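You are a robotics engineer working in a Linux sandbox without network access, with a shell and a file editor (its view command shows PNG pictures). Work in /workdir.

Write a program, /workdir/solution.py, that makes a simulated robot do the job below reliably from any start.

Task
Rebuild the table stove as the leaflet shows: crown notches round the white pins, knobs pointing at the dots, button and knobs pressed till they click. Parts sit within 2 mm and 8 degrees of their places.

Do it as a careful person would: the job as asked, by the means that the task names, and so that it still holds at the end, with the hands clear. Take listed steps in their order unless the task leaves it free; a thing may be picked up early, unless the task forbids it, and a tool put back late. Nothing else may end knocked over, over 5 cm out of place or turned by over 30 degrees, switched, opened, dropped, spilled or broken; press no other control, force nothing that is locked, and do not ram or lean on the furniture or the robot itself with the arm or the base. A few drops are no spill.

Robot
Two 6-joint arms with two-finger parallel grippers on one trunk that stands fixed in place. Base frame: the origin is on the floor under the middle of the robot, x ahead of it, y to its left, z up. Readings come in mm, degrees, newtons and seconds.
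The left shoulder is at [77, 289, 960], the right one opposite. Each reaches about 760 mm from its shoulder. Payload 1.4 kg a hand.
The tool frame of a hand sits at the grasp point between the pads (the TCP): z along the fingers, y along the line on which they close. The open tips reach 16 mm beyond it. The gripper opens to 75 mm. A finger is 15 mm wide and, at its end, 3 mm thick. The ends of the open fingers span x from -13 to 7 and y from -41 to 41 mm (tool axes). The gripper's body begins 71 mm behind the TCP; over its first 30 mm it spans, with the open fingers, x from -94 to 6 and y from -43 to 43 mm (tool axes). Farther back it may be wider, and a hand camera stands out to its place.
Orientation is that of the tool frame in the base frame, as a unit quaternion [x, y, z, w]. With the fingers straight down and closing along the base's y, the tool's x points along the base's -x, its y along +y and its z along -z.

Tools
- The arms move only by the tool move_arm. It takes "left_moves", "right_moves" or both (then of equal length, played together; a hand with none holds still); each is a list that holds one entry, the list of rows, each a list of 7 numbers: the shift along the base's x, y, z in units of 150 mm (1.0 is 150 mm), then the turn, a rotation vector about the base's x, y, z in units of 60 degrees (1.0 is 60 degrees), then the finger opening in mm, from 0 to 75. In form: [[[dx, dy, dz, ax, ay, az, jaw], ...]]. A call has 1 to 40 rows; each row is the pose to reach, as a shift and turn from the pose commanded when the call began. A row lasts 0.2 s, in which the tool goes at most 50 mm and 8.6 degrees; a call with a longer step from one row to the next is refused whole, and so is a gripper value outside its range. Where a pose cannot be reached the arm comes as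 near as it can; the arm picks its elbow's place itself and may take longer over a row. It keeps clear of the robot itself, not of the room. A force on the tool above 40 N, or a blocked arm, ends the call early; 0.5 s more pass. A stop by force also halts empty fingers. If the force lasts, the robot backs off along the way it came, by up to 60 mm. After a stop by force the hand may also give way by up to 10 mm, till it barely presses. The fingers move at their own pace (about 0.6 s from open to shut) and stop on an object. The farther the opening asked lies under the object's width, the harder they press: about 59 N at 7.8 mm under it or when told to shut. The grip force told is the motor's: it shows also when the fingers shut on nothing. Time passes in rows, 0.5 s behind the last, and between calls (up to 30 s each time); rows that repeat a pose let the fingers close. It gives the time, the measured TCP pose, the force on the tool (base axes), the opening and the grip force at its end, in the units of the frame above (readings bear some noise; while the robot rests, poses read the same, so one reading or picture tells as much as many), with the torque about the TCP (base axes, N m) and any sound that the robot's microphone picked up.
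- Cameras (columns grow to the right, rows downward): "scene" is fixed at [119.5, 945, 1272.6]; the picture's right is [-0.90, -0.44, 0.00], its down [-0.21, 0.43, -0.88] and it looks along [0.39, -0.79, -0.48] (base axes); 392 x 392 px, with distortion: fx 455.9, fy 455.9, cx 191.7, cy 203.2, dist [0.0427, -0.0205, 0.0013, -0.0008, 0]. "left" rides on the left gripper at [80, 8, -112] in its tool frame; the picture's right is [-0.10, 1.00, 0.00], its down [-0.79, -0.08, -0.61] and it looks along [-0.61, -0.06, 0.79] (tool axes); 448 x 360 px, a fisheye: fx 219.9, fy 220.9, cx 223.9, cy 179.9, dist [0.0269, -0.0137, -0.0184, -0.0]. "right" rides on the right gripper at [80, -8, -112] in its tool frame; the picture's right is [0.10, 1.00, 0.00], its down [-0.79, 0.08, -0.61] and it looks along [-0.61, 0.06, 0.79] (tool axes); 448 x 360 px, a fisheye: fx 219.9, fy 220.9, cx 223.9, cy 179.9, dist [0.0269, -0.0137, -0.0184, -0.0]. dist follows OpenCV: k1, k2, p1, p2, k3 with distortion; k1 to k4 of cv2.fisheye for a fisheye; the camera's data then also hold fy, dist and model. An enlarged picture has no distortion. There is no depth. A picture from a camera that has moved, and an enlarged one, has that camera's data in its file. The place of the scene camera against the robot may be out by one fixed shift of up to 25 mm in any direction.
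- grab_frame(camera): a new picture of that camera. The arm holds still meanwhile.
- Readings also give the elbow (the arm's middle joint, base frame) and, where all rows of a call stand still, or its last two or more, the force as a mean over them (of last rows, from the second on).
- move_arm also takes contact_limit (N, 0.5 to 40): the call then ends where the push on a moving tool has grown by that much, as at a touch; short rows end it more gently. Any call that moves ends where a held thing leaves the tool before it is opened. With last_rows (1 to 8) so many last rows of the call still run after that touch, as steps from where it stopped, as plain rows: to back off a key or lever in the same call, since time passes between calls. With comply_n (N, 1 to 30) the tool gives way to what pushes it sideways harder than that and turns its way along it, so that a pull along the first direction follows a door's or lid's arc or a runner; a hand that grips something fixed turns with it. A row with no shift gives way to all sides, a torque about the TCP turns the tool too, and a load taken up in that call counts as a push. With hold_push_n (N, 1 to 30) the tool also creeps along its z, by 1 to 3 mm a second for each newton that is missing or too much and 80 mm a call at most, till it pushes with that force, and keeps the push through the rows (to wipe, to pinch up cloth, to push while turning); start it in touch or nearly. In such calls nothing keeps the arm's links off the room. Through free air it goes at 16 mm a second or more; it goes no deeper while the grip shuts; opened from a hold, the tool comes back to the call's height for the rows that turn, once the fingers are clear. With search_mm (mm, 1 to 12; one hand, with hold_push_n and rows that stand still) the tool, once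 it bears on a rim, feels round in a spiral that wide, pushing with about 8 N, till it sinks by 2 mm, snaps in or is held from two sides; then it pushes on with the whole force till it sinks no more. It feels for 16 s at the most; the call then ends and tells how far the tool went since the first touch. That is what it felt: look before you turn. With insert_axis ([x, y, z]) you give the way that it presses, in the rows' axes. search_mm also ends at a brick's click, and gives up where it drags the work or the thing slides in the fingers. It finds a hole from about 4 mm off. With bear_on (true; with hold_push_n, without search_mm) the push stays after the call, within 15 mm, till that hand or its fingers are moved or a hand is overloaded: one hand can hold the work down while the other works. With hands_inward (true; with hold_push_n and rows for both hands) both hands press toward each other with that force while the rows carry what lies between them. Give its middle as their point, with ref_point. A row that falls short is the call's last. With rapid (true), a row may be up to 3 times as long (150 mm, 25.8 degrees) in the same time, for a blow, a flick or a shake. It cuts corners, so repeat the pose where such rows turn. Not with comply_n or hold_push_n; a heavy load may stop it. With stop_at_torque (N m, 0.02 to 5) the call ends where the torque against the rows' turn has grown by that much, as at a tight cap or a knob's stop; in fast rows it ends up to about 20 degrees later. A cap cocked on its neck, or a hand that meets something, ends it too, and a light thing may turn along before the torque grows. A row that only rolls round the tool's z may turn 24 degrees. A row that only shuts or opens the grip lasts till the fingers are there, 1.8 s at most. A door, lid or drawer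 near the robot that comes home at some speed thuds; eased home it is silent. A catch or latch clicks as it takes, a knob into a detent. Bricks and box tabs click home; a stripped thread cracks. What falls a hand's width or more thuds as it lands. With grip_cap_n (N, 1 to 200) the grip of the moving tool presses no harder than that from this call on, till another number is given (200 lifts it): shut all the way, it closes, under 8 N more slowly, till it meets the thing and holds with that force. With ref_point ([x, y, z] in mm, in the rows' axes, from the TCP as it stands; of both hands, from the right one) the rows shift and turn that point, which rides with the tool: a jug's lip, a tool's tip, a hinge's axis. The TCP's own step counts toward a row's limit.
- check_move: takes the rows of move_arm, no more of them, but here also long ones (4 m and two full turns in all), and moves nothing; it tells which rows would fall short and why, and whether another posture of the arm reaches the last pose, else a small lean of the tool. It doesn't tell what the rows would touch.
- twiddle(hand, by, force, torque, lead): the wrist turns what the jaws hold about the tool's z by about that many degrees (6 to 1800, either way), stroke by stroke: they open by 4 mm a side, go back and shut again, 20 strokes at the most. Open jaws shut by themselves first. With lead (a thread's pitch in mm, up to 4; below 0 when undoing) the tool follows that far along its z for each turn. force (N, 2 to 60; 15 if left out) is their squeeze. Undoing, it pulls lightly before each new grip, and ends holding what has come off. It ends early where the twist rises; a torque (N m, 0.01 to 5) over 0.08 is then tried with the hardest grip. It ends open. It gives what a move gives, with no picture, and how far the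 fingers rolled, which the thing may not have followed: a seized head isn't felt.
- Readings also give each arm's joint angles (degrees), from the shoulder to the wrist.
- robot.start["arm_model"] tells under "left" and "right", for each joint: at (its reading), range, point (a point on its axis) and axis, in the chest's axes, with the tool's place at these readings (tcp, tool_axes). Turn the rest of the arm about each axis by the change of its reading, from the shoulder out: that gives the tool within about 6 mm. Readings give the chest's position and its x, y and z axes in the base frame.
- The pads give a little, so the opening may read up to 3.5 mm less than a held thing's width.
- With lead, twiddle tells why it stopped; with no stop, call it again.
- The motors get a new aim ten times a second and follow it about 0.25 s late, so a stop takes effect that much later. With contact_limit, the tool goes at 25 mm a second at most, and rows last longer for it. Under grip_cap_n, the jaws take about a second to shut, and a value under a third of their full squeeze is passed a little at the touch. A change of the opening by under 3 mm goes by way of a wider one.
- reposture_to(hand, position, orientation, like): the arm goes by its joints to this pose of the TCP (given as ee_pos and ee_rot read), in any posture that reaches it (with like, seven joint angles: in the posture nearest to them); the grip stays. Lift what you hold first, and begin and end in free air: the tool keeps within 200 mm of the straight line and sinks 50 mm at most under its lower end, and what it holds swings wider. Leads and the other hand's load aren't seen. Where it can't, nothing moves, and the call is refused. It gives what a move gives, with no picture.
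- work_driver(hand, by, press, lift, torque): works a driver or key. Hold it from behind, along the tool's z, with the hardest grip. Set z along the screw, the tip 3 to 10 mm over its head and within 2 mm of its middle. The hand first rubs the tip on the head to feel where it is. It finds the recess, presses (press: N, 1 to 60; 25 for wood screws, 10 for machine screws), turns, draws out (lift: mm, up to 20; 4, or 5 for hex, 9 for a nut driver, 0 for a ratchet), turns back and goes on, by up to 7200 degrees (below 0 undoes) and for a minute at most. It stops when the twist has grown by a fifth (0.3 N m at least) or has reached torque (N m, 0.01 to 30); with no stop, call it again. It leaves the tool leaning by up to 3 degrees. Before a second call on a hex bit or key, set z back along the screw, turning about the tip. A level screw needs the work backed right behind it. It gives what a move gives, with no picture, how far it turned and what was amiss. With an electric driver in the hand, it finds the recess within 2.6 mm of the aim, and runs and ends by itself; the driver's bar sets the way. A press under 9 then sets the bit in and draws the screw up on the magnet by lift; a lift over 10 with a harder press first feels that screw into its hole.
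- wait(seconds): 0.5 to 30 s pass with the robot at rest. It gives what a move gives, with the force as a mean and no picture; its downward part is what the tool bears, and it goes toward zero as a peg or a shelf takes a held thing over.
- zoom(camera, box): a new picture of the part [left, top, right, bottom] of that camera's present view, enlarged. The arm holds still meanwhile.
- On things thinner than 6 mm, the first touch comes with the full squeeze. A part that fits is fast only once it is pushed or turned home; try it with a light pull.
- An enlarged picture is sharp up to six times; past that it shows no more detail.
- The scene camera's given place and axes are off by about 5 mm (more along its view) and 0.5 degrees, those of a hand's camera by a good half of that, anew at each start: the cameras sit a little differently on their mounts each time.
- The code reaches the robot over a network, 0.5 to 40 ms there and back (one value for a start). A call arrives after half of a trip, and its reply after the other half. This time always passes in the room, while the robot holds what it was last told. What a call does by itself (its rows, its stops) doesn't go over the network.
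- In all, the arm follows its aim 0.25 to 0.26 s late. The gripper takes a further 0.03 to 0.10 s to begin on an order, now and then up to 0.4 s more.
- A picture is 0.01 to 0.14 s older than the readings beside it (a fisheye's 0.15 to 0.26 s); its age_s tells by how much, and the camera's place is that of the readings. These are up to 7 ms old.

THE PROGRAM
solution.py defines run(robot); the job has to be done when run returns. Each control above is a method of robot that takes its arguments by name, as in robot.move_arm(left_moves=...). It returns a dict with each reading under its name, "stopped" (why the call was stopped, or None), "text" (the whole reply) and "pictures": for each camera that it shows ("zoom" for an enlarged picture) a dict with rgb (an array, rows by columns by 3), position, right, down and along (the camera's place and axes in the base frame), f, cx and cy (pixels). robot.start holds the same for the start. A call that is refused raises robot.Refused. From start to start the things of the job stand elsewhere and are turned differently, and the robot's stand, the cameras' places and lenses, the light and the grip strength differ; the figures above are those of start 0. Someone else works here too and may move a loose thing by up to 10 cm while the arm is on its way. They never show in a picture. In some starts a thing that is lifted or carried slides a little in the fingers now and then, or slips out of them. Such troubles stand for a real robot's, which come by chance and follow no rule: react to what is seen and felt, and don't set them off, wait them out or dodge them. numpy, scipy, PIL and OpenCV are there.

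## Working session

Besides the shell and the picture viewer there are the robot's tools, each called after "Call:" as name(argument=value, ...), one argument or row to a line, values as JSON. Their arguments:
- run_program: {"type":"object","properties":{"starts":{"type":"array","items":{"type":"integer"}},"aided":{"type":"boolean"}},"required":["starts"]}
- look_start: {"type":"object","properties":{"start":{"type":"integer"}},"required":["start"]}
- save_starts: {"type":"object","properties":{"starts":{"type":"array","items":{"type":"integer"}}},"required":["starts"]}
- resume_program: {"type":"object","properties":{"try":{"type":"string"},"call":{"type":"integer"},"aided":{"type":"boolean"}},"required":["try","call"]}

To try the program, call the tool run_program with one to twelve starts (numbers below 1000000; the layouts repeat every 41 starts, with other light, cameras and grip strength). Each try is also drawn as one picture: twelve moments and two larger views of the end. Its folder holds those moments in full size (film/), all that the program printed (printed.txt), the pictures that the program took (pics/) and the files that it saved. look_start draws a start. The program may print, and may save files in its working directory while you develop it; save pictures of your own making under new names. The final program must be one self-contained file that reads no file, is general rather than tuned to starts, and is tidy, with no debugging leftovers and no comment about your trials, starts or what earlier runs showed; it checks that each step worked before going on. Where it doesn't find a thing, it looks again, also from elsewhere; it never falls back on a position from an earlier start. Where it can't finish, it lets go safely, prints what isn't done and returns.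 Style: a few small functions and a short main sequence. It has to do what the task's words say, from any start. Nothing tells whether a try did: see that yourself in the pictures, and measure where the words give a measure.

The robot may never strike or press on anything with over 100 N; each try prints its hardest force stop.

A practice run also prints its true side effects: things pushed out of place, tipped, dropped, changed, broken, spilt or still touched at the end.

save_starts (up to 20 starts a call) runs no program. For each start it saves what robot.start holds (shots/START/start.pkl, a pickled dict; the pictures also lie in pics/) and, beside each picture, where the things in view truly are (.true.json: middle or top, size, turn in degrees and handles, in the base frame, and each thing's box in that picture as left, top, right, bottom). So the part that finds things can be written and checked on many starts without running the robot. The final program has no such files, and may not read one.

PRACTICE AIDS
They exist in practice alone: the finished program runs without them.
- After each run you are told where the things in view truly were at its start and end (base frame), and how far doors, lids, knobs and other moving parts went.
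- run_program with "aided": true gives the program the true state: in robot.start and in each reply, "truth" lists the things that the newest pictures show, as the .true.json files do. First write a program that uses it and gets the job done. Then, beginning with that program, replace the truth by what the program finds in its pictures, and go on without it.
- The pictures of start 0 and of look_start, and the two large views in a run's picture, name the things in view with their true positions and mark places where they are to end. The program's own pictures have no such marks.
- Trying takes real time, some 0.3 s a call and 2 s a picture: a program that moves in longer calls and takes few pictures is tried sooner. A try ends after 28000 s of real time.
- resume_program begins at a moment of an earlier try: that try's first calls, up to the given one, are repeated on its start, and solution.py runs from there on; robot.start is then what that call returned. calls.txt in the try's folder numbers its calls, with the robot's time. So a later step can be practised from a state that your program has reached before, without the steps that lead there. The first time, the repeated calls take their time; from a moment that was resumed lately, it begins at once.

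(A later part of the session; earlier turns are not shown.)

```bash
cd /workdir && cat src/s5_view.py src/s6_arm.py
```

```text
# ---------------------------------------------------------------- fitting shapes to pictures


class View:
    """An enlarged picture, the place of the camera that took it, and the colour in which that camera shows white."""

    def __init__(self, picture, pose, white):
        self.rgb, self.pose, self.eye = np.asarray(picture["rgb"]), pose, pose[:3, 3]
        self.focal, self.centre = picture["f"], np.array([picture["cx"], picture["cy"]])
        self.tones = cv2.GaussianBlur(self.rgb.astype(np.float32), (0, 0), 0.7)
        self.colours = self.tones / np.float32(white)
        self.clear = np.pad(np.ones(np.array(self.rgb.shape[:2]) - 6, np.uint8), 3)

    def project(self, points):
        local = apply(inv(self.pose), points)
        return self.centre + self.focal * local[..., :2] / np.maximum(local[..., 2:], 1.0)

    def rays(self, pixels):
        flat = (np.asarray(pixels, float) - self.centre) / self.focal
        return unit(np.concatenate([flat, np.ones_like(flat[..., :1])], -1) @ self.pose[:3, :3].T)

    def onto(self, pixels, height):
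        """Where the rays through these pixels meet a level plane."""
        rays = self.rays(pixels)
        return self.eye + rays * (height - self.eye[2]) / np.minimum(rays[..., 2:], -1e-3)

    def slid(self, point, pixels):
        """The shift by which a point moves so many pixels: a level one, unless the view is too flat for that."""
        pixel, way = self.project(point) + pixels, point - self.eye
        return (self.onto(pixel, point[2]) if unit(way)[2] < -0.4 else self.eye + norm(way) * self.rays(pixel)) - point

    def scale(self, point):
        """Pixels per mm at a point."""
        return self.focal / max(apply(inv(self.pose), point)[2], 40.0)

    def silhouette(self, hulls):
        """The pixels in which these convex pieces appear."""
        mask = np.zeros_like(self.clear)
        for hull in hulls:
            cv2.fillConvexPoly(mask, cv2.convexHull(np.clip(self.project(hull), -9000, 9000).astype(np.int32)), 1)
        return mask

    def cover(self, hulls):
        """Leaves what lies behind these convex pieces out of later fits."""
        self.clear &= 1 - cv2.dilate(self.silhouette(hulls), disc(5))

    def shows(self, pixels):
        u, v = np.clip(np.round(pixels), 0, np.array(self.clear.shape[::-1]) - 1).astype(int).T
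        return self.clear[v, u].T > 0

    @cached_property
    def ridges(self):
        """For eight directions, how much each pixel stands out of the picture's noise as an edge across that direction."""
        sharp = self.tones - cv2.GaussianBlur(self.tones, (0, 0), 3)
        dx, dy = (cv2.Sobel(sharp, -1, *order) / (8 * np.sqrt(self.tones + 8)) for order in ((1, 0), (0, 1)))
        xx, xy, yy = (cv2.GaussianBlur((a * b).sum(2), (0, 0), 1) for a, b in ((dx, dx), (dx, dy), (dy, dy)))
        strength, way = np.hypot(xx - yy, 2 * xy) ** 0.5, np.arctan2(2 * xy, xx - yy)
        strength = np.minimum(strength / max(0.3, 8 * np.median(strength)), 1)
        return np.float32([strength * np.exp(2.5 * (np.cos(way - k * np.pi / 4) - 1)) for k in range(8)])

    def trace(self, pose, edges):
        """Pixels of a thing's edge points, and the unit normals of the edges there."""
        pixels = self.project(apply(pose, edges[:, :3]))
        along = unit(self.project(apply(pose, edges[:, :3] + 0.1 * edges[:, 3:6])) - pixels)
        return pixels, along[:, ::-1] * [1, -1]

    def steps(self, pixels, normals, offsets, lighter=0):
        """How sharply the colour changes across each edge, at these offsets from it, and toward its lighter side."""
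        pitch = offsets[1] - offsets[0]
        across = pixels[:, None] + np.r_[offsets[0] - pitch, offsets, offsets[-1] + pitch][:, None] * normals[:, None]
        along = (normals[:, ::-1] * [1, -1])[:, None]
        tones = sum(cv2.remap(self.tones, (across + k * along).astype(np.float32), None, cv2.INTER_LINEAR,
                              borderMode=cv2.BORDER_REPLICATE) for k in (-1.5, 0, 1.5)) / 3
        changes = (tones[:, 2:] - tones[:, :-2]) / np.sqrt(tones.mean(1, keepdims=True) + 8)
        return norm(changes, axis=2) / (4 * pitch) * (lighter * changes.sum(2) >= 0)

    def nearest_edges(self, pixels, normals, reach, lighter):
        """Offset to the likeliest edge within reach pixels of each point, and how much that edge counts."""
        pitch = max(0.5, reach / 10)
        offsets = np.arange(-np.ceil(reach / pitch) - 1, np.ceil(reach / pitch) + 2) * pitch
        steps = self.steps(pixels, normals, offsets, lighter)
        before, peak, after = steps[:, :-2], steps[:, 1:-1], steps[:, 2:]
        merit = ((peak >= before) & (peak > after)) * np.minimum(peak, 0.6) * np.exp(-1.4 * (offsets[1:-1] / reach) ** 2)
        best = np.arange(len(pixels)), merit.argmax(1)
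        fine = 0.5 * (before - after)[best] / np.minimum((before - 2 * peak + after)[best], -1e-6)
        weight = np.clip((peak[best] - 0.07) / 0.3, 0, 1) * (merit[best] > 0) * self.shows(pixels)
        return offsets[1:-1][best[1]] + pitch * np.clip(fine, -0.5, 0.5), weight


def tint(colours, name):
    """How well each pixel has the named colour, from 0 to 1."""
    r, g, b = np.moveaxis(colours + 4, -1, 0)
    margins = {"red": [r / g / 2.2], "brass": [0.36 * g / b, r / g / 0.9, 2 * g / r],
               "black": [62 / np.maximum(r, g), (r + 5) / g / 0.85, (b + 7) / r / 0.72],
               "grey": [g / 36, r / g / 0.86, b / r / 0.68]}[name]
    return np.clip(4 * np.min(margins, 0) - 3.5, 0, 1)


@dataclass
class Fit:
    pose: np.ndarray
    score: float            # share of the visible edges that the picture bears out
    seen: float             # share of the edges that is in view
    count: int              # number of edge points in view
    certainty: np.ndarray   # inverse covariance of a twist in the thing's own frame


def closest(*fits):
    return max(fits, key=lambda fit: fit.score)


def refine(view, shape, pose, reaches, leeway, expected=None):
    """Draws a shape's edges onto the picture's, in rounds of shrinking reach (pixels).

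    leeway: how far (six numbers, as a twist) the pose may well lie from the expected one.
    """
    expected = pose if expected is None else expected
    prior = np.diag(1 / np.square(leeway, dtype=float))
    for k, reach in enumerate(reaches):
        if k % 3 == 0:
            edges = shape.edges(apply(inv(pose), view.eye))
            points = edges[:, :3]
        pixels, normals = view.trace(pose, edges)
        offsets, weights = view.nearest_edges(pixels, normals, reach, edges[:, 6:])
        slopes = np.stack([((view.project(apply(pose, points + 0.01 * axis)) - pixels) * normals).sum(1) / 0.01
                           for axis in np.eye(3)], 1)
        slopes = np.c_[np.radians(np.cross(points, slopes)), slopes]
        pull, twist, spread = prior @ to_twist(inv(expected) @ pose), np.zeros(6), 0.3 * reach
        for _ in range(5):
            trust = weights / (spread ** 2 + (offsets - slopes @ twist) ** 2) / 4
            certainty = slopes.T @ (trust[:, None] * slopes) + prior
            twist = np.linalg.solve(certainty, slopes.T @ (trust * offsets) - pull)
        pose = pose @ from_twist(twist)
    shown = view.shows(pixels)
    score = (weights * np.exp(-0.5 * ((offsets - slopes @ twist) / 0.6) ** 2)).sum() / max(shown.sum(), 30)
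    return Fit(pose, score, shown.mean(), shown.sum(), certainty)


def search(view, shape, poses, play):
    """Slides each pose, by up to play mm, to where its edges meet the picture's best. Best pose first."""
    middles = apply(poses, shape.middle)
    grain = max(1.0, view.scale(middles[0]) * shape.radius / 13)
    reach = int(play * view.scale(middles[0]) / grain) + 1
    layers = [view.clear] + [cv2.dilate(layer * view.clear, np.ones((int(grain) | 1,) * 2)) for layer in view.ridges]
    clear, *steps = (cv2.resize(layer, None, fx=1 / grain, fy=1 / grain, interpolation=cv2.INTER_AREA) for layer in layers)
    unseen = 1.5 * (np.mean(steps, 0) * clear).sum() / (clear.sum() + 1)
    steps = np.pad([cv2.GaussianBlur(np.float32(np.where(clear, layer, unseen)), (0, 0), 0.6) for layer in steps],
                   [(0, 0)] + [(2 * reach + 1,) * 2] * 2, constant_values=unseen)
    windows = np.lib.stride_tricks.sliding_window_view(steps, (2 * reach + 1,) * 2, (1, 2))
    found = []
    for pose, middle in zip(poses, middles):
        edges = shape.edges(apply(inv(pose), view.eye))
        pixels, normals = view.trace(pose, edges[::len(edges) // 120 + 1])
        u, v = np.clip(np.round((pixels + 0.5) / grain + 0.5) + reach, 0, np.array(windows.shape[2:0:-1]) - 1).astype(int).T
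        merits = windows[np.round(angle(*normals.T[::-1]) / 22.5).astype(int) % 8, v, u].mean(0)
        offset = grain * (np.array(np.unravel_index(merits.argmax(), merits.shape))[::-1] - reach)
        found.append((merits.max(), shift(*view.slid(middle, offset)) @ pose))
    return [pose for _, pose in sorted(found, key=lambda entry: -entry[0])]


def close_in(view, shape, pose, leeway, expected=None):
    """Refines a pose that is right to within about a tenth of the thing's radius."""
    first = max(3.0, view.scale(pose[:3, 3]) * shape.radius / 9)
    return refine(view, shape, pose, np.r_[np.geomspace(first, 2, 7), 2, 2], leeway, expected)


def spun(view, shape, pose):
    """The pose, turned about its axis to where the picture shows the shape's marks; and how clearly it does."""
    poses = pose @ turn("z", np.arange(0, 360, 2.0))
    marks = np.concatenate([apply(poses, shape.marks[:, :3]), shape.marks[:, 3:] @ np.swapaxes(poses[:, :3, :3], 1, 2)], 2)
    pixels, normals = view.trace(np.eye(4), marks.reshape(-1, 6))
    grain = max(0.5, 0.25 * view.scale(pose[:3, 3]))
    shown = view.shows(pixels) & ~shape.hidden(apply(inv(pose), marks[..., :3].reshape(-1, 3)), apply(inv(pose), view.eye))
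    steps = np.minimum(view.steps(pixels, normals, grain * np.arange(-2, 3)).max(1), 0.9) * shown
    merits = steps.reshape(len(poses), -1).mean(1)
    return poses[merits.argmax()], merits.max() - np.roll(merits, -merits.argmax())[12:-12].max()


# ---------------------------------------------------------------- an arm with its camera

class Mishap(Exception):
    """A step went wrong in a way that a new look and a new plan may mend."""


class Dropped(Mishap):
    def __str__(self):
        return "the part slipped out of the fingers"


MISHAPS = (Mishap, ValueError, cv2.error)   # a fit that goes astray may end in a numerical error


class Arm:
    """Moves by true poses: what the motors read is corrected by the flaws that calibration has found.

    flaws: ten numbers for the joints' sag, a twist of the camera on its mount, and a shift of the tool.
    """

    def __init__(self, robot, side):
        self.robot, self.side = robot, side
        self.foot = np.array([60.0, 300.0 if side == "left" else -300.0, 960.0])
        self.flaws, self.jaw, self.sounds, self.white = np.zeros(19), 75.0, "", np.ones(3)
        self.note(robot.start)
        self.aim = self.reading
        self.fisheye = robot.start["pictures"][side]
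        self.mount = inv(self.reading) @ self.camera_reading(self.fisheye)

    @staticmethod
    def camera_reading(picture):
        axes = np.transpose([picture["right"], picture["down"], picture["along"]])
        return pose_of(Rotation.from_matrix(axes), picture["position"])

    def note(self, reply):
        self.reading = pose_of(Rotation.from_quat(reply[self.side + "_ee_rot"]), reply[self.side + "_ee_pos"])
        self.gap = reply[self.side + "_finger_gap"]

    @property
    def joints(self):
        return inverse(self.foot, self.reading)

    @property
    def tool(self):
        return self.tool_at(self.joints)

    @property
    def lens(self):
        """The camera's pose in the tool frame."""
        return self.mount @ from_twist(self.flaws[10:16])

    def tool_at(self, joints):
        return forward(self.foot, joints + sag(self.flaws, joints) + nudge(joints, self.flaws[16:]))

    def joints_near(self, tool):
        joints = inverse(self.foot + self.flaws[16:], tool)
        return joints - sag(self.flaws, joints - sag(self.flaws, joints))

    def joints_for(self, tool):
        """The joint readings at which the tool truly has this pose."""
        joints = wanted = self.joints_near(tool)
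        for _ in range(5):
            joints = joints + wanted - self.joints_near(self.tool_at(np.maximum(joints, JOINT_LOW - 4)))
        if apart(self.tool_at(joints), tool)[0] > 2:
            raise Mishap("a place is out of the arm's reach")
        return joints

    def leeway(self, tool):
        """Degrees that are left to the nearest limit of a joint, as it reads or as it truly stands."""
        read, true = self.joints_near(tool), inverse(self.foot, tool)
        steady = 0.33 * (read[..., 2] - ELBOW_OFFSET) - abs(true - read - sag(self.flaws, read))[..., 2]
        both = np.array([read, true])
        return np.minimum(np.minimum(both - JOINT_LOW, JOINT_HIGH - both).min((0, -1)), 2 * steady)

    def room(self, tool):
        """Millimetres that are left till the arm refuses to bring the hand any nearer to the robot's base."""
        x, y, z = np.moveaxis(apply(forward(self.foot, self.joints_near(tool)), HAND_BALLS[:, :3]), -1, 0)
        return (norm(np.maximum([x - 153, abs(y) - 416, z - 842], 0), axis=0) - HAND_BALLS[:, 3]).min(-1)

    def rows(self, readings):
        turns = Rotation.from_matrix(readings[:, :3, :3] @ self.aim[:3, :3].T).as_rotvec(degrees=True)
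        rows = np.c_[(readings[:, :3, 3] - self.aim[:3, 3]) / 150, turns / 60, np.full(len(turns), self.jaw)]
        return {self.side + "_moves": [rows.tolist()]}

    def play(self, readings, **options):
        """Commands these poses, one a row."""
        try:
            reply = self.robot.move_arm(**self.rows(readings), **options)
        except self.robot.Refused as refusal:
            raise Mishap(f"a move was refused: {refusal}") from None
        self.note(reply)
        self.sounds += reply["text"].partition("heard:")[2].partition("\n")[0]
        self.aim = self.reading if reply["stopped"] or "out of reach" in reply["text"] else readings[-1]
        if "left the tool" in reply["text"]:
            raise Dropped
        return reply

    def slide(self, target, step=12.0, **options):
        """Moves on a straight line by as much as the tool is off the target, and comes to rest."""
        end = forward(self.foot, self.joints_for(target))
        way = end[:3, 3] - self.reading[:3, 3]
        spin = Rotation.from_matrix(end[:3, :3] @ self.reading[:3, :3].T).as_rotvec(degrees=True)
        count = int(max(norm(way) / step, norm(spin) / 5)) + 1
        parts = np.minimum(np.arange(1, count + 3)[:, None] / count, 1)
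        turned = Rotation.from_rotvec(parts * spin, degrees=True) * Rotation.from_matrix(self.aim[:3, :3])
        return self.play(pose_of(turned, self.aim[:3, 3] + parts * way), **options)

    def settle(self, target, step=12.0, within=0.8):
        """Slides to the target and takes out what friction leaves. Gives way at once if something holds the hand back."""
        for _ in range(3):
            if self.slide(target, step)["stopped"] or apart(self.aim, self.reading)[0] > 11.5:
                self.play(np.array([self.reading] * 2))
                raise Mishap("something is in the hand's way")
            if apart(self.tool, target)[0] < within:
                break

    def route(self, target, terrain, points):
        """Poses to command, by the joints, on a way that the shoulder lifts just enough to clear the terrain."""
        start, end = inverse(self.foot, self.aim), self.joints_for(target)
        options = []
        for lift in range(0, 33, 4):
            corners = np.array([start, start, end, end]) - np.outer([0, lift, lift, 0], np.eye(6)[1])
            way = np.vstack([np.linspace(a, b, 30) for a, b in zip(corners, corners[1:])])
            depth = terrain.depth(apply(self.tool_at(way[30:60]), points), 16).max()
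            options.append((max(depth + 15, 0) + lift / 100, way))
        way = min(options, key=lambda option: option[0])[1]
        poses = forward(self.foot, way)
        steps = to_twist(inv(poses[:-1]) @ poses[1:])
        rows = np.cumsum(np.r_[0, np.maximum(norm(steps[:, 3:], axis=1) / 40, norm(steps[:, :3], axis=1) / 7) + 1e-9])
        count = int(rows[-1]) + 1
        times = np.r_[np.arange(1, count), count - 0.3, count, count, count] * rows[-1] / count
        return forward(self.foot, np.stack([np.interp(times, rows, joint) for joint in way.T], 1))

    def travel(self, target, terrain, load=()):
        """Goes to a pose in free air; load: points, in the tool frame, of what the hand holds."""
        points = np.vstack([hand_points(self.gap), np.reshape(load, (-1, 3))])
        for _ in range(3):
            poses = self.route(target, terrain, points)
            for chunk in np.array_split(poses, len(poses) // 24 + 1):
                if self.play(chunk)["stopped"]:
                    break
            distance, turned = apart(self.tool, target)
            if distance < 7 and turned < 2.5:
                return True
            self.aim = self.reading
        return False

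    def set_jaw(self, opening, rows=1, **options):
        self.jaw = float(np.clip(opening, 0, 75))
        return self.play(np.array([self.aim] * rows), **options)

    def look(self, points):
        """An enlarged picture that takes in these points."""
        x, y, z = apply(inv(self.tool @ self.lens), points).T
        spread = self.fisheye["f"] * np.arctan2(np.hypot(x, y), z) / np.hypot(x, y)
        pixels = np.c_[self.fisheye["cx"] + x * spread, self.fisheye["cy"] + y * spread]
        size = np.array(np.shape(self.fisheye["rgb"])[1::-1])
        low, high = np.clip(pixels.min(0), 0, size), np.clip(pixels.max(0), 0, size)
        half = np.clip((high - low).max() / 2, 38, 160)
        middle = np.clip((low + high) / 2, half, size - half)
        picture = self.robot.zoom(camera=self.side, box=np.r_[middle - half, middle + half].tolist())["pictures"]["zoom"]
        self.reading = self.camera_reading(picture) @ inv(self.mount)
        view = View(picture, self.tool @ self.lens, self.white)
        view.cover([apply(self.tool, hull) for hull in finger_hulls(self.gap)])
        return view
```

```bash
cd /workdir && cat src/s7_cal.py && sed -n 1,200p src/s8_bench.py
```

```text
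# ---------------------------------------------------------------- finding the stove and calibrating the arms

STOVE_SHAPES = {side: stove_shape(side) for side in (1, -1)}
STOVE_FIELD, STOVE_BOX, STOVE_MIDDLE = block(-135, 70, -160, 160, 0), block(-148, 92, -180, 180, 0), (-17, 0, 0)
GAS_INLET = block(92, 114, -152, -115, -20)
RANDOM = np.random.default_rng(0)


def lookouts(arm, terrain, count):
    """Postures with the hand high above the table and clear of all, and the tool's pose in each."""
    joints = RANDOM.uniform([-75, -25, 40, 35, -40, -100], [75, 70, 140, 120, 40, 100], (count, 6))
    joints[:, 3] += 90 - joints[:, 1] - joints[:, 2]
    joints = joints[abs(joints[:, 3]) < 82]
    tools = arm.tool_at(joints)
    points = apply(tools, hand_points(75)[::5])
    free = ((points[..., 2] > 905) & (terrain.depth(points, 16) < -35) & (points[..., 1] * np.sign(arm.foot[1]) > -260)
            & (abs(points[..., 1]) < 680) & (points[..., 0] + 0.7 * np.maximum(points[..., 2] - 960, 0) > 215)).all(1)
    joints, tools = joints[free], tools[free]
    free = arm.leeway(tools) > (5 if arm.flaws.any() else 25)
    return joints[free], tools[free]


def view_costs(arm, tools, target, distance, aslant=False):
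    """How poorly the camera shows a target: from this distance, steeply or aslant, and clear of the fingers."""
    cameras = tools @ arm.lens
    away = cameras[:, :3, 3] - target
    x, y, z = -np.einsum("nij,ni->jn", cameras[:, :3, :3], away)
    slope = angle(np.hypot(away[:, 0], away[:, 1]), away[:, 2])
    costs = (angle(x, z) / 14) ** 2 + ((angle(y, z) + 22) / 5) ** 2 + (norm(away, axis=1) / distance - 1) ** 2 * 30
    return costs + np.square((slope - 43) / 5 if aslant else slope / 25)


def dark_spots(view):
    """Pixels of the dark spots that are about as large as the stove's sockets."""
    grey = view.rgb.astype(np.float32).mean(2)
    around = cv2.morphologyEx(cv2.blur(grey, (3, 3)), cv2.MORPH_CLOSE, np.ones((41, 41)))
    _, _, stats, centres = cv2.connectedComponentsWithStats((grey < 0.42 * around).astype(np.uint8))
    areas = stats[:, 4] / np.square([view.scale(point) for point in view.onto(centres, STOVE_TOP)])
    return centres[(areas > 60) & (areas < 420) & (stats[:, 4] > 0.4 * stats[:, 2] * stats[:, 3]) & view.shows(centres)]


def socket_matches(view):
    """The likeliest ways to pair sockets with dark spots, as (sockets, pixels), the camera's tilt being in doubt."""
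    spots, model, true_pose, found = dark_spots(view), SOCKETS[:, :2] @ [1, 1j], view.pose, {}
    for tilt in [(a, b, 0, 0, 0, 0) for a in (0, -8, 8) for b in (0, -8, 8)] if len(spots) > 4 else []:
        view.pose = true_pose @ from_twist(np.array(tilt, float))
        places = view.onto(spots, STOVE_TOP + 4)[:, :2] @ [1, 1j]
        for i, j in ((0, 4), (2, 6), (0, 3), (4, 7), (1, 5)):
            factors = (model[j] - model[i]) / (places - places[:, None] + 1e-9)
            for first, second in np.argwhere(abs(np.log(abs(factors))) < 0.25):
                misses = abs(model[i] + (places - places[first]) * factors[first, second] - model[:, None])
                pairs = tuple(np.where(misses.min(1) < 10, misses.argmin(1), -1))
                key = min(pairs, pairs[::-1])
                found[key] = max(found.get(key, 0), np.maximum(1 - misses.min(1) / 20, 0).sum())
    view.pose = true_pose
    best = [np.array(pairs) for pairs in sorted(found, key=found.get, reverse=True)[:3]]
    return [(SOCKETS[pairs >= 0], spots[pairs[pairs >= 0]]) for pairs in best if (pairs >= 0).sum() > 4]


def find_stove(view, large_sides=(1, -1)):
    """The stove's fit in a picture and the side of its large burner, or None."""
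    lens = np.array([[view.focal, 0, view.centre[0]], [0, view.focal, view.centre[1]], [0, 0, 1]])
    found = []
    for sockets, pixels in socket_matches(view):
        _, spin, place = cv2.solvePnP(sockets, pixels, lens, None, flags=cv2.SOLVEPNP_SQPNP)
        pose = view.pose @ pose_of(Rotation.from_rotvec(spin.ravel()), place.ravel())
        if lean(pose) < 20:
            found += [(refine(view, STOVE_SHAPES[side], pose @ turn("z", half), (4, 3, 2, 2), (5,) * 3 + (20,) * 3), side)
                      for half in (0, 180) for side in large_sides]
    best = max(found, key=lambda candidate: candidate[0].score, default=None)
    return best if best and best[0].score > 0.3 and best[0].seen > 0.5 else None


def calibrate(sightings, stove):
    """Sets the arms' flaws so that all sightings agree, and returns the stove's pose.

    sightings: for each arm a list of (joint readings, the stove's pose in the camera's frame, weights).
    """
    spread = np.r_[1.5, [3.0] * 5, 0.4, 0.4, 1.5, 1.5, [0.35] * 3, [2.5] * 3, 30, 8, 8]
    ahead = np.array([0, 10, 90, 80, 0, 0.0])

    def stove_pose(x):
        return shift(x[0], x[1], STOVE_TOP + x[2]) @ turn("z", x[3])

    def misfit(x):
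        errors = [x[2:3]]
        for (arm, seen), flaws in zip(sightings.items(), x[4:].reshape(-1, 19)):
            arm.flaws = flaws
            errors += [flaws / spread, (arm.tool_at(ahead) - forward(arm.foot, ahead))[:3, 3] / 6]
            if seen:
                joints, poses, weights = map(np.array, zip(*seen))
                twists = to_twist(inv(arm.tool_at(joints) @ arm.lens @ poses) @ stove_pose(x))
                errors.append(np.einsum("nij,nj->ni", weights, twists).ravel())
        return np.concatenate(errors)

    start = np.r_[stove[:2, 3], 0, heading(stove), np.concatenate([arm.flaws for arm in sightings])]
    solution = least_squares(misfit, start, loss="soft_l1", f_scale=2.0, ftol=1e-4, x_scale="jac").x
    misfit(solution)
    return stove_pose(solution)


def sighting(arm, view, fit):
    doubt = inv(fit.certainty) + np.diag(np.square([0.15] * 3 + [0.5] * 3))
    return arm.joints, inv(view.pose) @ fit.pose, np.linalg.cholesky(inv(doubt)).T


def white_of(view, stove):
    """The colour of the stove's white top in a picture."""
    tones = view.tones[(view.silhouette([apply(stove, STOVE_FIELD)]) & view.clear) > 0]
    return np.median(tones / (tones.mean(1, keepdims=True) + 1e-6), 0)


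def study_stove(arms):
    """Looks at the stove from many postures of each arm. Returns its pose and its large burner's side."""
    sightings, stove, sides = {arm: [] for arm in arms}, None, (1, -1)
    terrain = Terrain(surroundings(380, 200, 150), 860)
    park(arms[1], terrain)
    for arm in arms:
        visited = []
        for attempt in range(14):
            guess = shift(480 + 80 * sin(140 * attempt), 170 - 80 * sin(230 * attempt), STOVE_TOP)
            field = apply(guess, block(-230, 230, -270, 270, 0)) if stove is None else apply(stove, STOVE_FIELD)
            joints, tools = lookouts(arm, terrain, 30000)
            costs = view_costs(arm, tools, field.mean(0), 340 if stove is None else 260)
            for posture in visited:
                costs += 14 * np.exp(-np.square((joints - posture) / [30, 30, 45, 45, 40, 80]).sum(1))
            visited.append(joints[costs.argmin()])
            arm.travel(tools[costs.argmin()], terrain)
            margin = 1.1 if len(sightings[arm]) > 1 else 1.35
            view = arm.look(field.mean(0) + margin * (field - field.mean(0)))
            found = find_stove(view, sides)
            if found:
                sightings[arm].append(sighting(arm, view, found[0]))
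                arm.white = arm.white + (white_of(view, found[0].pose) - arm.white) / len(sightings[arm])
                stove, sides = calibrate(sightings, found[0].pose if stove is None else stove), found[1:]
            if len(sightings[arm]) == 7:
                break
        else:
            raise Mishap("the stove was not found")
        terrain = Terrain(surroundings(*apply(stove, STOVE_MIDDLE)[:2]), 860)
        park(arm, terrain)
    return stove, sides[0]


def park(arm, terrain):
    arm.travel(arm.tool_at(np.array([30 if arm.side == "left" else -10, -35, 115, 60, 0, 0.0])), terrain)




# ---------------------------------------------------------------- what stands where

@dataclass(eq=False)
class Seat:
    kind: Kind
    pose: np.ndarray    # in the stove's frame
    depth: float        # how far the part sinks from its first touch


@dataclass(eq=False)
class Part:
    kind: Kind
    pose: np.ndarray
    seat: Seat = None

    @property
    def middle(self):
        return apply(self.pose, self.kind.shape.middle)


def seats_of(stove, large_side):
    """The seats in the leaflet's order; within a step the farthest comes first."""
    burners = large_side * BURNER_Y, -large_side * BURNER_Y
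    steps = [[Seat(kind, shift(0, y, height), depth) for kind, y in zip(kinds, burners)]
             for kinds, height, depth in ((CROWNS, 1.85, 12), (RINGS, 23, 4.5), (CAPS, 28.6, 5.5), ([SUPPORT] * 2, 0.2, 5))]
    steps.append([Seat(kind, shift(STEM_X, y, 1), 10) for kind, y in ((BUTTON, 0), (KNOB, BURNER_Y), (KNOB, -BURNER_Y))])
    return [seat for step in steps for seat in sorted(step, key=lambda seat: -(stove @ seat.pose)[0, 3])]


class Bench:
    """All that is known of the table. Only one arm works at a time; the other is parked."""

    def __init__(self, arms, stove, large_side):
        self.arms, self.stove, self.large_side = arms, stove, large_side
        self.home, self.seats = apply(stove, STOVE_MIDDLE), seats_of(stove, large_side)
        self.boards, self.pegs, self.parts, self.mishaps = [], [], [], []
        self.working, self.lost, self.doubted = None, [], False
        self.lookouts = {arm: lookouts(arm, self.terrain(), 20000) for arm in arms}

    def fitted(self, seats):
        return [part for seat in seats for part in self.parts if part.seat is seat]

    def empty_seats(self):
        return [seat for seat in self.seats if not self.fitted([seat])]

    def fitted_over(self, seat):
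        """The parts of later steps on the same burner."""
        return self.fitted(other for other in self.seats[self.seats.index(seat) + 1:] if norm((other.pose - seat.pose)[:2]) < 1)

    def loose(self, kind):
        return [part for part in self.parts if part.kind is kind and not part.seat]

    def in_the_way(self, seat):
        """The loose parts that lie on the stove at a seat, the highest first."""
        parts = [part for part in self.parts if not part.seat and part.middle[2] > STOVE_TOP
                 and norm((part.middle - (self.stove @ seat.pose)[:3, 3])[:2]) < part.kind.shape.radius + seat.kind.shape.radius]
        return sorted(parts, key=lambda part: -apply(part.pose, part.kind.shape.points)[:, 2].max())

    def forget(self, part):
        self.parts.remove(part)
        self.lost.append(part)

    def missing(self):
        return [kind for kind in KINDS if sum(part.kind is kind for part in self.parts) < kind.count]

    def built(self):
        """Shape and pose, in the stove's frame, of the stove and of all that is fitted to it."""
        return [(STOVE_SHAPES[self.large_side], np.eye(4))] + [(part.kind.shape, part.seat.pose) for part in self.parts if part.seat]

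    def ground(self):
        """The heights of the flat tops on which a part can lie."""
        return Terrain(self.boards + [apply(self.stove, STOVE_BOX)]).heights

    def terrain(self, without=None, floor=TABLE):
        things = [(shape, self.stove @ pose) for shape, pose in self.built()]
        things += [(part.kind.shape, part.pose) for part in self.parts if not part.seat and part is not without]
        hulls = [apply(pose, hull) for shape, pose in things for hull in shape.hulls]
        room = surroundings(*self.home[:2], parts=[(*part.pose[:2, 3], part.kind.shape.radius) for part in self.parts if not part.seat])
        return Terrain(hulls + self.pegs + room + [apply(self.stove, GAS_INLET)], np.maximum(self.ground(), floor))

    def use(self, arm):
        if self.working not in (None, arm):
            park(self.working, self.terrain(floor=830))
        self.working = arm


# ---------------------------------------------------------------- finding the parts

def sight(arm, tools, spots, terrain):
    """For each tool pose, which of the spots its camera shows well: near, steeply, past the fingers and unhidden."""
    cameras = tools @ arm.lens
    x, y, z = np.moveaxis(apply(inv(cameras), spots), -1, 0)
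    i, j = np.nonzero((abs(x) < 0.66 * z) & (y < -0.15 * z) & (y > -0.85 * z))
    eyes = cameras[i, :3, 3]
    good = (norm(eyes - spots[j], axis=1) < np.minimum(430, (eyes - spots[j])[:, 2] / 0.7)) & unhidden(spots[j], eyes, terrain)
    shown = np.zeros(x.shape, np.float32)
    shown[i[good], j[good]] = 1
    return shown


def unhidden(spots, eye, terrain):
    return np.all([terrain.depth(spots + part * (eye - spots), 2) < 0 for part in (0, 0.05, 0.1, 0.17, 0.27, 0.4, 0.6)], 0)


def flatten(view, places, terrain):
    """The picture's colours at the cells of the map, and which cells it shows."""
    pixels = view.project(places).astype(np.float32)
    shown = cv2.remap(view.clear, pixels, None, cv2.INTER_NEAREST) > 0
    shown[shown] = unhidden(places[shown] + [0, 0, 1], view.eye, terrain)
    return cv2.remap(view.colours, pixels, None, cv2.INTER_LINEAR, borderMode=cv2.BORDER_REPLICATE), shown


def cell_offsets(count):
    """The cells round a middle one, in mm, as complex numbers."""
    return 2 * (np.arange(-count, count + 1)[:, None] + 1j * np.arange(-count, count + 1))


def likeness(kinds, colours, shown):
    """For each kind, how much there is round each cell of a circle of edges and of a patch of its colour."""
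    dx, dy = (cv2.Sobel(colours, -1, *order) / (8 * np.sqrt(colours + 8)) for order in ((0, 1), (1, 0)))
    edges = np.square(dx + 1j * dy).sum(2) * shown
    edges /= abs(edges) + 0.25
    layers = []
    for kind in kinds:
        radius = 64 if kind is SUPPORT else kind.width / 2
        z = cell_offsets(int(0.6 * radius) + 8)
        ring = np.exp(2j * np.angle(z) - 0.5 * ((abs(z) - radius) / min(1 + 0.08 * radius, 3.5)) ** 2)
        rounds = (cv2.filter2D(edges.real, -1, ring.real) + cv2.filter2D(edges.imag, -1, ring.imag)) / abs(ring).sum()
        inside, around = abs(abs(z) - radius) < 5 if kind is SUPPORT else abs(z) < radius, abs(abs(z) - 1.2 * radius - 10) < 4
        patch = cv2.filter2D(tint(colours, kind.colour) * shown, -1, inside / inside.sum() - around / around.sum())
        layers.append(rounds * (1 if kind in CROWNS else np.clip(0.3 + 4 * patch, 0.3, 1)) + patch)
    return np.array(layers, np.float32)


def scan(bench, area):
    """Photographs an area of the map from above, with postures that vary from call to call."""
    terrain, places = bench.terrain(), Terrain.places(bench.ground() + 12)
    beside_stove = area & (terrain.widened[16] > places[..., 2] + 30) & (terrain.widened[16] < STOVE_TOP + 1)
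    spots = np.vstack([places[::step, ::step][cells[::step, ::step]] for step, cells in ((15, area), (6, beside_stove))])
    spots, views = spots[terrain.depth(spots, 6) < 0], []
    for arm in sorted(bench.arms, key=lambda arm: arm is not bench.working):
        chosen = RANDOM.permutation(len(bench.lookouts[arm][0]))[:4000]
        joints, tools = (array[chosen] for array in bench.lookouts[arm])
        shown = sight(arm, tools, spots, terrain)
        wanted = np.where((spots[:, 1] * arm.foot[1] > 0) | (arm is not bench.working and bool(views)), 1, 0.1)
        while (shown @ wanted).max() >= min(4, 0.1 * len(spots) + 1):
            best = (shown @ wanted * (1 - abs(joints - arm.joints).max(1) / 600)).argmax()
            bench.use(arm)
            arm.travel(tools[best], bench.terrain(floor=830))
            views.append(arm.look(np.vstack([spots[shown[best] > 0] + corner for corner in block(-30, 30, -30, 30, 0)])))
            left = shown[best] == 0
            spots, shown, wanted = spots[left], shown[:, left], wanted[left]
    return views


def find_boards(bench, views):
    """Puts the two wooden boards, with the pegs of the wider one, on the map."""
    wood, nearness = np.zeros((2,) + Terrain.SIZE, np.float32)
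    terrain, places, z = bench.terrain(), Terrain.places(BOARD), cell_offsets(100)
    for view in views:
        colours, shown = flatten(view, places, terrain)
        near = shown * (view.eye[2] - BOARD) / norm(places - view.eye, axis=2) ** 2
        redness = np.clip(25 * (colours[..., 0] - colours[..., 1]) / (colours[..., 0] + colours[..., 1] + 10), -1, 1)
        wood, nearness = np.where(near > nearness, redness, wood), np.maximum(near, nearness)
    for x, y, pegs in ((145, 110, ((76, 19), (-76, 14))), (160, 85, ())):
        matches = []
        for yaw in range(-14, 15):
            turned = z * np.exp(-1j * np.radians(yaw))
            outside = np.maximum(abs(turned.real) - x, abs(turned.imag) - y)
            match = cv2.filter2D(wood, -1, np.clip(-outside / 2, -1, 1) * (abs(outside) < 24), borderType=cv2.BORDER_CONSTANT)
            matches.append((match.max(), shift(*places.reshape(-1, 3)[match.argmax()]) @ turn("z", yaw)))
        pose = max(matches, key=lambda match: match[0])[1]
        bench.boards.append(apply(pose, block(-x, x, -y, y, 0)))
        bench.pegs += [apply(pose, circle(0, offset, 7.5, radius)) for offset, radius in pegs]
        cv2.fillConvexPoly(wood, Terrain.cells(bench.boards[-1])[:, ::-1].copy(), 0)


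def laid(kind, poses):
    """The poses, shifted so that the part's middle is over the origin and its lowest point at no height."""
    x, y, _ = np.moveaxis(apply(poses, kind.shape.middle), -1, 0)
    return shift(-x, -y, -apply(poses, kind.shape.points)[..., 2].min(-1)) @ poses


def attitudes(kind, rest):
    """The ways in which a part may lie at about this lean."""
    tilts = [(0, 1), (8, 6)] if kind is SUPPORT else [(0, 36)] if rest == 90 else [(0, 1), (11, 6), (21, 11), (31, 15)]
    return laid(kind, np.array([turn("z", way) @ turn("y", rest + tilt) @ turn("z", spin - way) for tilt, count in tilts
                                for way in np.arange(count) * 360 / count
                                for spin in np.arange(0, 90 if kind is SUPPORT else 1, 7.5)]))


def best_fit(view, kind, poses, play):
    """The best fit of a part that lies within play of one of these poses. In doubt it is taken to lie level."""
    def merit(fit):
        return fit.score - 0.1 * (slant(fit.pose) > 4)

    def fitted(pose):
        tilt = 1.5 if slant(pose) < 4 else 6
```

```bash
cd /workdir && sed -n 200,400p src/s8_bench.py; cat src/s9a_plan.py
```

```text
        tilt = 1.5 if slant(pose) < 4 else 6
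        return close_in(view, kind.shape, pose, (tilt, tilt, kind.spin_leeway, 6, 6, 4))

    ranked, fits = search(view, kind.shape, poses, play), []
    for pose in [pose for pose in ranked[8:] if slant(pose) < 4][:1] + ranked[:8]:
        fits.append(fitted(pose))
        if merit(fits[-1]) > 0.78:
            break
    best = max(fits, key=merit)
    return max(best, fitted(best.pose), key=merit)


def steadied(view, kind, fit, axis=None):
    """The fit, drawn as far as the picture allows toward an axis that is near its own; by default, a level one."""
    own, middle = fit.pose[:3, 2], apply(fit.pose, kind.shape.middle)
    axis = unit(own * ([1, 1, 0] if abs(own[2]) < 0.7 else [0, 0, 1])) if axis is None else axis
    if own @ axis < cos(9):
        return fit
    expected = from_twist(np.r_[np.degrees(np.cross(own, axis)), middle]) @ shift(*-middle) @ fit.pose
    return refine(view, kind.shape, fit.pose, (3, 2, 2, 2), (1, 1, kind.spin_leeway, 5, 5, 5), expected)


def facing(view, kind, pose):
    """The cosine of the angle between a part's axis and the way to the camera."""
    return unit(apply(inv(pose), view.eye) - kind.shape.middle)[2]


def headed(view, kind, fit, least):
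    """The fit, turned to where the picture shows the part's notch or pointer, if it shows that clearly enough."""
    pose, clarity = spun(view, kind.shape, fit.pose) if kind.turns == 1 and lean(fit.pose) < 120 else (None, -1)
    return refine(view, kind.shape, pose, (4, 3, 2, 2), (1, 1, 5, 5, 5, 5)) if clarity >= least else fit


def right_side_up(view, kind, fit):
    """A cap has the same outline from both sides. Upside down, it shows a dark ring at the foot of its spigot."""
    if kind not in CAPS or abs(facing(view, kind, fit.pose)) < cos(55):
        return fit
    upright, over = sorted((fit.pose, fit.pose @ shift(0, 0, 15.5) @ turn("y", 180)), key=lean)
    rings = np.array([circle(0, 0, z, kind.width / 2 - inset) for inset, z in ((14, 0), (10, 5.45), (4, 5.5))])
    pixels = view.project(apply(over, rings.reshape(-1, 3))).reshape(3, -1, 2).astype(np.float32)
    inside, foot, outside = cv2.remap(view.tones.mean(2), pixels, None, cv2.INTER_LINEAR) + 3
    shown = view.shows(pixels[1]) & ~kind.shape.hidden(rings[1], apply(inv(over), view.eye))
    darker = (np.minimum(inside, outside) > 1.25 * foot)[shown]
    return replace(fit, pose=over if 2 * darker.sum() > len(darker) else upright)


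def hulls_of(kind, pose):
    """Convex pieces of a part, without the open ring of a pan support."""
    return [apply(pose, hull) for hull in kind.shape.hulls[:-1 if kind is SUPPORT else None]]


def colour_share(view, kind, pose):
    """How much of what the picture shows of a part has the part's colour."""
    colours = view.colours[(view.silhouette(hulls_of(kind, pose)) & view.clear) > 0]
    return tint(colours, kind.colour).sum() / (len(colours) + 1)


def belief(view, kind, fit):
    """A fit's score, with a bonus where the picture has the part's colour there."""
    return fit.score + 0.4 * (0.6 if kind is SUPPORT else min(colour_share(view, kind, fit.pose), 0.7))


def hide_by_stove(bench, view, point):
    """Leaves out of a picture what the stove may hide of things that lie below its top."""
    if point[2] < STOVE_TOP - 20:
        view.cover([apply(bench.stove, STOVE_BOX + 2 * np.sign(STOVE_BOX))])


def resting(bench, kind, pose, way=(0, 0, 1)):
    """A level part's pose, slid along a way till it rests on the ground, if that is near."""
    points = apply(pose, kind.shape.points)
    sunk = (bench.ground()[tuple(Terrain.cells(points).T)] - points[:, 2]).max()
    return shift(*np.multiply(way, sunk / way[2])) @ pose if -8 < sunk < 17 and slant(pose) < 3 else pose


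def identify(bench, view, spot, kinds):
    """The kinds and fits of new parts that a picture may show near a spot, or on what stands there."""
    top, found = min(bench.terrain().widened[6][tuple(Terrain.cells(spot))], spot[2] + 45), []
    hide_by_stove(bench, view, spot)
    for kind, height in product(kinds, [spot[2], top][:1 + (top > spot[2] + 15)]):
        for rest in kind.rests:
            fit = best_fit(view, kind, shift(*spot[:2], height) @ attitudes(kind, rest), 26)
            fit = right_side_up(view, kind, headed(view, kind, steadied(view, kind, fit), 0))
            middle, lowest = apply(fit.pose, kind.shape.middle), apply(fit.pose, kind.shape.points)[:, 2].min()
            new = all(norm(part.middle - middle) > 17 for part in bench.parts if alike(part.kind, kind))
            if new and fit.seen > 0.55 and spot[2] - 16 < lowest < top + 16 and belief(view, kind, fit) > 0.75:
                found.append((kind, replace(fit, pose=resting(bench, kind, fit.pose, view.eye - middle))))
    return found


def alike(one, other):
    return one.colour == other.colour and (one is SUPPORT) == (other is SUPPORT)


def go_over(bench, spot, avoid=(), aslant=False):
    """Takes a camera to where it has a good view of a spot, if possible not near the eyes to avoid."""
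    options, terrain = [], bench.terrain()
    for arm in bench.arms:
        joints, tools = bench.lookouts[arm]
        eyes = (tools @ arm.lens)[:, :3, 3]
        costs = view_costs(arm, tools, spot, 250, aslant) + abs(joints - arm.joints).max(1) / 30 + 3 * (arm is not bench.working)
        costs += 20 * ~unhidden(spot + [0, 0, 25], eyes, terrain) + sum(8 * np.exp(-(norm(eyes - eye, axis=1) / 100) ** 2) for eye in avoid)
        options.append((costs.min(), arm, tools[costs.argmin()]))
    _, arm, tool = min(options, key=lambda option: option[0])
    bench.use(arm)
    arm.travel(tool, bench.terrain(floor=830))
    return arm


def close_up(bench, spot, radius, avoid=()):
    return go_over(bench, spot, avoid).look(np.vstack([circle(*spot + [0, 0, z], radius) for z in (0, 0.5 * radius)]))


def inspect(bench, spot, like, looks=1):
    """Takes so many close looks at a spot on the ground for a missing part, and one more if in doubt. Whether there is one."""
    def merit(candidate):
        return (candidate[1].score - 0.4) * candidate[1].count ** 0.5 * (0.8 if lean(candidate[1].pose) > 50 else 1)

    kinds, eyes, found = [kind for kind in bench.missing() if alike(kind, like)], [], []
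    while len(eyes) < looks + bool(found) and not (found and max(found, key=merit)[1].score > 0.6):
        view = close_up(bench, spot, 95 if like is SUPPORT else 52, eyes)
        found += identify(bench, view, spot, kinds)
        eyes.append(view.eye)
    if found:
        kind, fit = max(found, key=merit)
        bench.parts.append(Part(kind, fit.pose))
    return bool(found)


def gather(bench, views, area):
    """Inspects the likeliest things in these pictures, till no part is missing or too many looks were in vain."""
    ground, terrain, kinds, in_vain = bench.ground(), bench.terrain(), bench.missing(), 0
    places, merits = Terrain.places(ground), np.zeros((len(kinds),) + Terrain.SIZE, np.float32)
    for view in views:
        merits = np.maximum(merits, likeness(kinds, *flatten(view, places + [0, 0, 14], terrain)))
    merits *= area * np.where(terrain.heights > ground + 1, 0.6, 1)
    while merits.max() > 0.33 and in_vain < 7:
        k, i, j = np.unravel_index(merits.argmax(), merits.shape)
        in_vain += not inspect(bench, places[i, j], kinds[k])
        merits[[alike(kind, kinds[k]) for kind in kinds]] *= norm(places[..., :2] - places[i, j, :2], axis=2) > 20
        merits[[kind not in bench.missing() for kind in kinds]] = 0
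        merits[[kind is not SUPPORT for kind in kinds]] *= np.where(bench.terrain().widened[6] > terrain.widened[6], 0.3, 1)


def table_area(bench, middle=None):
    """The cells in which a part may lie: on the table and within reach, and near the middle if one is given."""
    places = Terrain.places(0)
    x, y, _ = np.moveaxis(places, -1, 0)
    area = (x > bench.home[0] - 260) & (y < 730) & (np.hypot(x - 60, abs(y) - 300) < 750)
    return area if middle is None else area & (np.hypot(x - middle[0], y - middle[1]) < 150)


def survey(bench):
    area = table_area(bench) & (bench.ground() < STOVE_TOP)
    views = scan(bench, area)
    find_boards(bench, views)
    gather(bench, views, area)
    if bench.missing():
        gather(bench, scan(bench, area), area)


def look_all_over(bench, kind):
    for area in [table_area(bench)] * 2:
        if kind in bench.missing():
            gather(bench, scan(bench, area), area)


def look_for_lost(bench):
    """Searches for each lost part where it was last, and then round there."""
    while bench.lost:
        part = bench.lost.pop()
        spot = np.r_[part.middle[:2], bench.ground()[tuple(Terrain.cells(part.middle))]]
        if part.kind in bench.missing():
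            inspect(bench, spot, part.kind, 3 if spot[2] > BOARD else 1)
        if part.kind in bench.missing():
            gather(bench, scan(bench, table_area(bench, spot)), table_area(bench, spot))


# ---------------------------------------------------------------- choosing grips and stops

AZIMUTHS, TILTS = np.arange(5, 360, 10), np.arange(-180, 180, 5)
NEVER = 1000.0


@dataclass
class Leg:
    """One move of a part: to its "seat", to a "stop" where it can be gripped better, or to "turn" it over there."""
    cost: float
    way: str = None
    arm: Arm = None
    part: Part = None
    grip: np.ndarray = None     # the tool's pose in the part's frame
    goal: np.ndarray = None
    stove: np.ndarray = None    # the stove's pose as this arm has last seen it
    held: np.ndarray = None     # the part's pose in the tool frame, from the grip till the fingers open


def variants(kind):
    """Rows of a grip's offset from the axis, its rise over the waist, its added tilt, and what it costs."""
    if kind is SUPPORT:
        return np.array([(60.5, 0, 0, 0), (-60.5, 0, 0, 0)])
    return np.array([(0, 0, 0, 0), (-5, 0, 0, 3), (-5, 2, 2, 4), (-5, 3.5, 3.5, 6), (-5, 3.3, 1.7, 6.5), (-5, 3, 0, 7)])


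def grips(kind):
    """Tool poses in a part's frame, by azimuth, variant and tilt.

    A pan support is held deep between the pads, at its near or its far corner. Any other part is held across its middle
    or, where room is short, with the very fingertips.
    """
    offsets, rises, extra, _ = variants(kind).T[..., None]
    sign = 1 if kind is SUPPORT else np.sign(TILTS)
    waists = np.where(abs(TILTS) > 90, min(kind.waist, kind.shape.height - 7), kind.waist) + rises
    hands = shift(sign * offsets, 0, waists) @ turn("y", 180 - TILTS - sign * extra) @ inv(shift(*kind.pinch))
    return turn("z", AZIMUTHS[:, None, None]) @ hands


def opening(kind):
    return kind.width + (16 if kind is SUPPORT else 10)


def hover(kind):
    return 80 if kind is SUPPORT else 55


def obliqueness(tools):
    """How far from the vertical the camera looks at the fingertips."""
    return lean(tools @ turn("y", 148))


def clearance_costs(bench, tools, gaps, terrain):
    """What poses of the hand cost: for coming near things, for leaning, for a blocked view, and for mishaps there."""
    tips = apply(tools, np.vstack([hand_points(gap)[:14] for gap in gaps]))
    rest = apply(tools, hand_points(max(gaps))[14:])
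    costs = np.square(2 * np.clip(terrain.depth(tips, 2).max(-1) + 1.5, 0, None)) + 0.4 * np.clip(terrain.depth(tips, 6).max(-1), 0, 30)
    costs += 2 * np.square(np.clip(terrain.depth(rest, 2).max(-1), 0, None)) + np.square(np.clip(terrain.depth(rest, 6).max(-1) + 6, 0, 5.5))
    costs += 0.1 * np.clip(terrain.depth(rest, 16).max(-1) + 15, 0, 30)
    costs += np.square((180 - lean(tools)) / 35) + 2 * (obliqueness(tools) / 75) ** 4
    costs += 8 * ~unhidden(apply(tools, [10, 0, 3]), apply(tools, EYE), terrain)
    costs[costs > 55] = NEVER
    for tool in bench.mishaps:
        costs += 5 * np.exp(-np.square((tools - tool)[..., :3, :] / [0.5, 0.5, 0.5, 30]).sum((-1, -2)))
    return costs


def reach_costs(arm, kind, tools):
    leeway, room = np.minimum(arm.leeway(tools), arm.leeway(raised(tools, hover(kind)))), arm.room(tools)
    costs = 6 * np.exp(-np.maximum(leeway, 0) / 5) + 15 * np.exp(-room / 8) + 2 * np.minimum(room, 0) ** 2
    return np.where((leeway > 1.5) & (room > -9), costs, NEVER)


def grip_costs(bench, kind, pose, terrain, first=None):
    """What the grips, or those of the first few variants, cost on a part at this pose, by arm and by grip."""
    tools = pose @ grips(kind)[:, :first]
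    downward, costs = lean(tools) > 97, np.full((2,) + tools.shape[:3], NEVER, np.float32)
    costs[:, downward] = (clearance_costs(bench, tools[downward], (kind.width, opening(kind)), terrain)
                          + [reach_costs(arm, kind, tools[downward]) for arm in bench.arms])
    return costs


def handicap(kind):
    """What a grip costs by itself."""
    return variants(kind)[:, 3:] + NEVER * (kind is SUPPORT) * (AZIMUTHS[:, None, None] % 90 != 45)


def by_spin(costs):
    """Grip costs by arm, by a turn of the part about its axis in steps of 10 degrees, and by grip."""
    return np.stack([np.roll(costs, -steps, 1) for steps in range(36)], 1)


def free_spots(bench, kind, terrain):
    """Some places, well apart, where the ground is flat and clear for a part."""
    ground, room = bench.ground(), disc(kind.shape.radius + 9)
    flat = cv2.dilate(terrain.heights, room) - cv2.erode(ground, room) < 1
    places = Terrain.places(ground)[::10, ::10][flat[::10, ::10]]
    places = places[(places[:, 0] > bench.boards[0][:, 0].min()) & (places[:, 0] < 620) & (places[:, 1] > -380) & (places[:, 1] < 560)]
    spots = []
    for place in sorted(places, key=lambda place: np.hypot(place[0] - 330, place[1])):
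        if all(norm(place - spot) > 38 + 0.12 * abs(place[1]) for spot in spots):
            spots.append(place)
    return spots[:40]


def stops(bench, kind, terrain):
    """Free spots, each with what the grips cost on a part that stands there."""
    return [(shift(*spot), grip_costs(bench, kind, shift(*spot), terrain, 1 + (kind is SUPPORT)))
            for spot in free_spots(bench, kind, terrain)]


def toppling(kind, rest):
    """What it costs to let a part go so that it topples to this lean: by the tool's tilt, and by the grip's."""
    off = abs((TILTS[:, None] - TILTS - rest + 180) % 360 - 180) / (30 if 90 in kind.rests and kind not in RINGS else 65)
    return np.where(off <= 1, 8 * off ** 2, NEVER)


def turn_over(bench, part, start, places):
    """The first leg of the cheapest way to get a part upright, by setting it down in other attitudes."""
    kind, hands = part.kind, np.array([costs[:, :, 0] for _, costs in places])     # by spot, arm, azimuth and tilt
    rests = (0,) if kind in RINGS else kind.rests + (-90,) * (90 in kind.rests)
    falls = np.array([toppling(kind, rest) for rest in rests])
    later = np.full((len(rests), len(places), 1, 36, 1), NEVER)
    later[0] = hands.min((1, 2, 3), keepdims=True) / 2
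    for _ in range(3):
        puts = hands + later
        onward = (puts.min((1, 3))[..., None] + falls[:, None]).min((0, 2))        # by arm and the grip's tilt
        for r, rest in enumerate(rests[1:], 1):
            picks = hands + np.roll(onward, rest // 5, 1)[:, None]
            later[r] = picks.min((1, 2, 3) if rest == 180 else (1, 3), keepdims=True) + 8
    totals = start + onward[:, None, None]
    k, *grip = np.unravel_index(totals.argmin(), totals.shape)
    ends = puts[:, :, k] + falls[:, None, None, :, grip[2]]
    r, spot, azimuth, tilt = np.unravel_index(ends.argmin(), ends.shape)
    leaning = TILTS[tilt] - TILTS[grip[2]]
    ahead = kind.width / 2 * (1 - cos(leaning - rests[r])) * np.sign(sin(rests[r] - leaning))
    goal = turn("z", AZIMUTHS[azimuth]) @ shift(ahead, 0, 0) @ laid(kind, turn("y", -leaning) @ turn("z", -AZIMUTHS[grip[0]]))
    return Leg(totals.min() + 10, "turn", bench.arms[k], part, grips(kind)[tuple(grip)], places[spot][0] @ goal)


def plan(bench, part, seat):
    """The first leg of the cheapest way to bring a part to its seat or, if there is none, off the stove."""
    kind, terrain = part.kind, bench.terrain(without=part)
    if not kind.turns and lean(part.pose) < 50:     # a round part is turned so that some grips lie square to the stove
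        part.pose = matched(part.pose, bench.stove @ turn("z", AZIMUTHS[0]))
    start = grip_costs(bench, kind, resting(bench, kind, part.pose), terrain) + handicap(kind)
    if lean(part.pose) > 50:
        return turn_over(bench, part, start, stops(bench, kind, terrain))

    def leg(way, goal, costs):
        totals = start[:, None] + costs
        k, steps, *grip = np.unravel_index(totals.argmin(), totals.shape)
        return Leg(totals.min(), way, bench.arms[k], part, grips(kind)[tuple(grip)], goal @ turn("z", 10 * steps))

    if not seat:
        return cheapest(leg("stop", pose, by_spin(costs)) for pose, costs in stops(bench, kind, terrain) if pose[2, 3] < STOVE_TOP)
    seated = by_spin(grip_costs(bench, kind, bench.stove @ seat.pose, terrain) + 6 * (obliqueness(grips(kind)) / 70) ** 8)
    seated += NEVER * (np.arange(36) * kind.turns % 36 > 0)[:, None, None, None]
    last = seated.min(1, keepdims=True) + handicap(kind)
    legs = [leg("seat", bench.stove @ seat.pose, seated)]
    if legs[0].cost > start.min() + last.min() + 4:
        for pose, costs in stops(bench, kind, terrain):
            costs = by_spin(costs)
            legs.append(leg("stop", pose, costs + 3 + (costs + last).min((0, 2, 3, 4), keepdims=True)))
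    return cheapest(legs)


def cheapest(legs):
    return min(legs, key=lambda leg: leg.cost)
```

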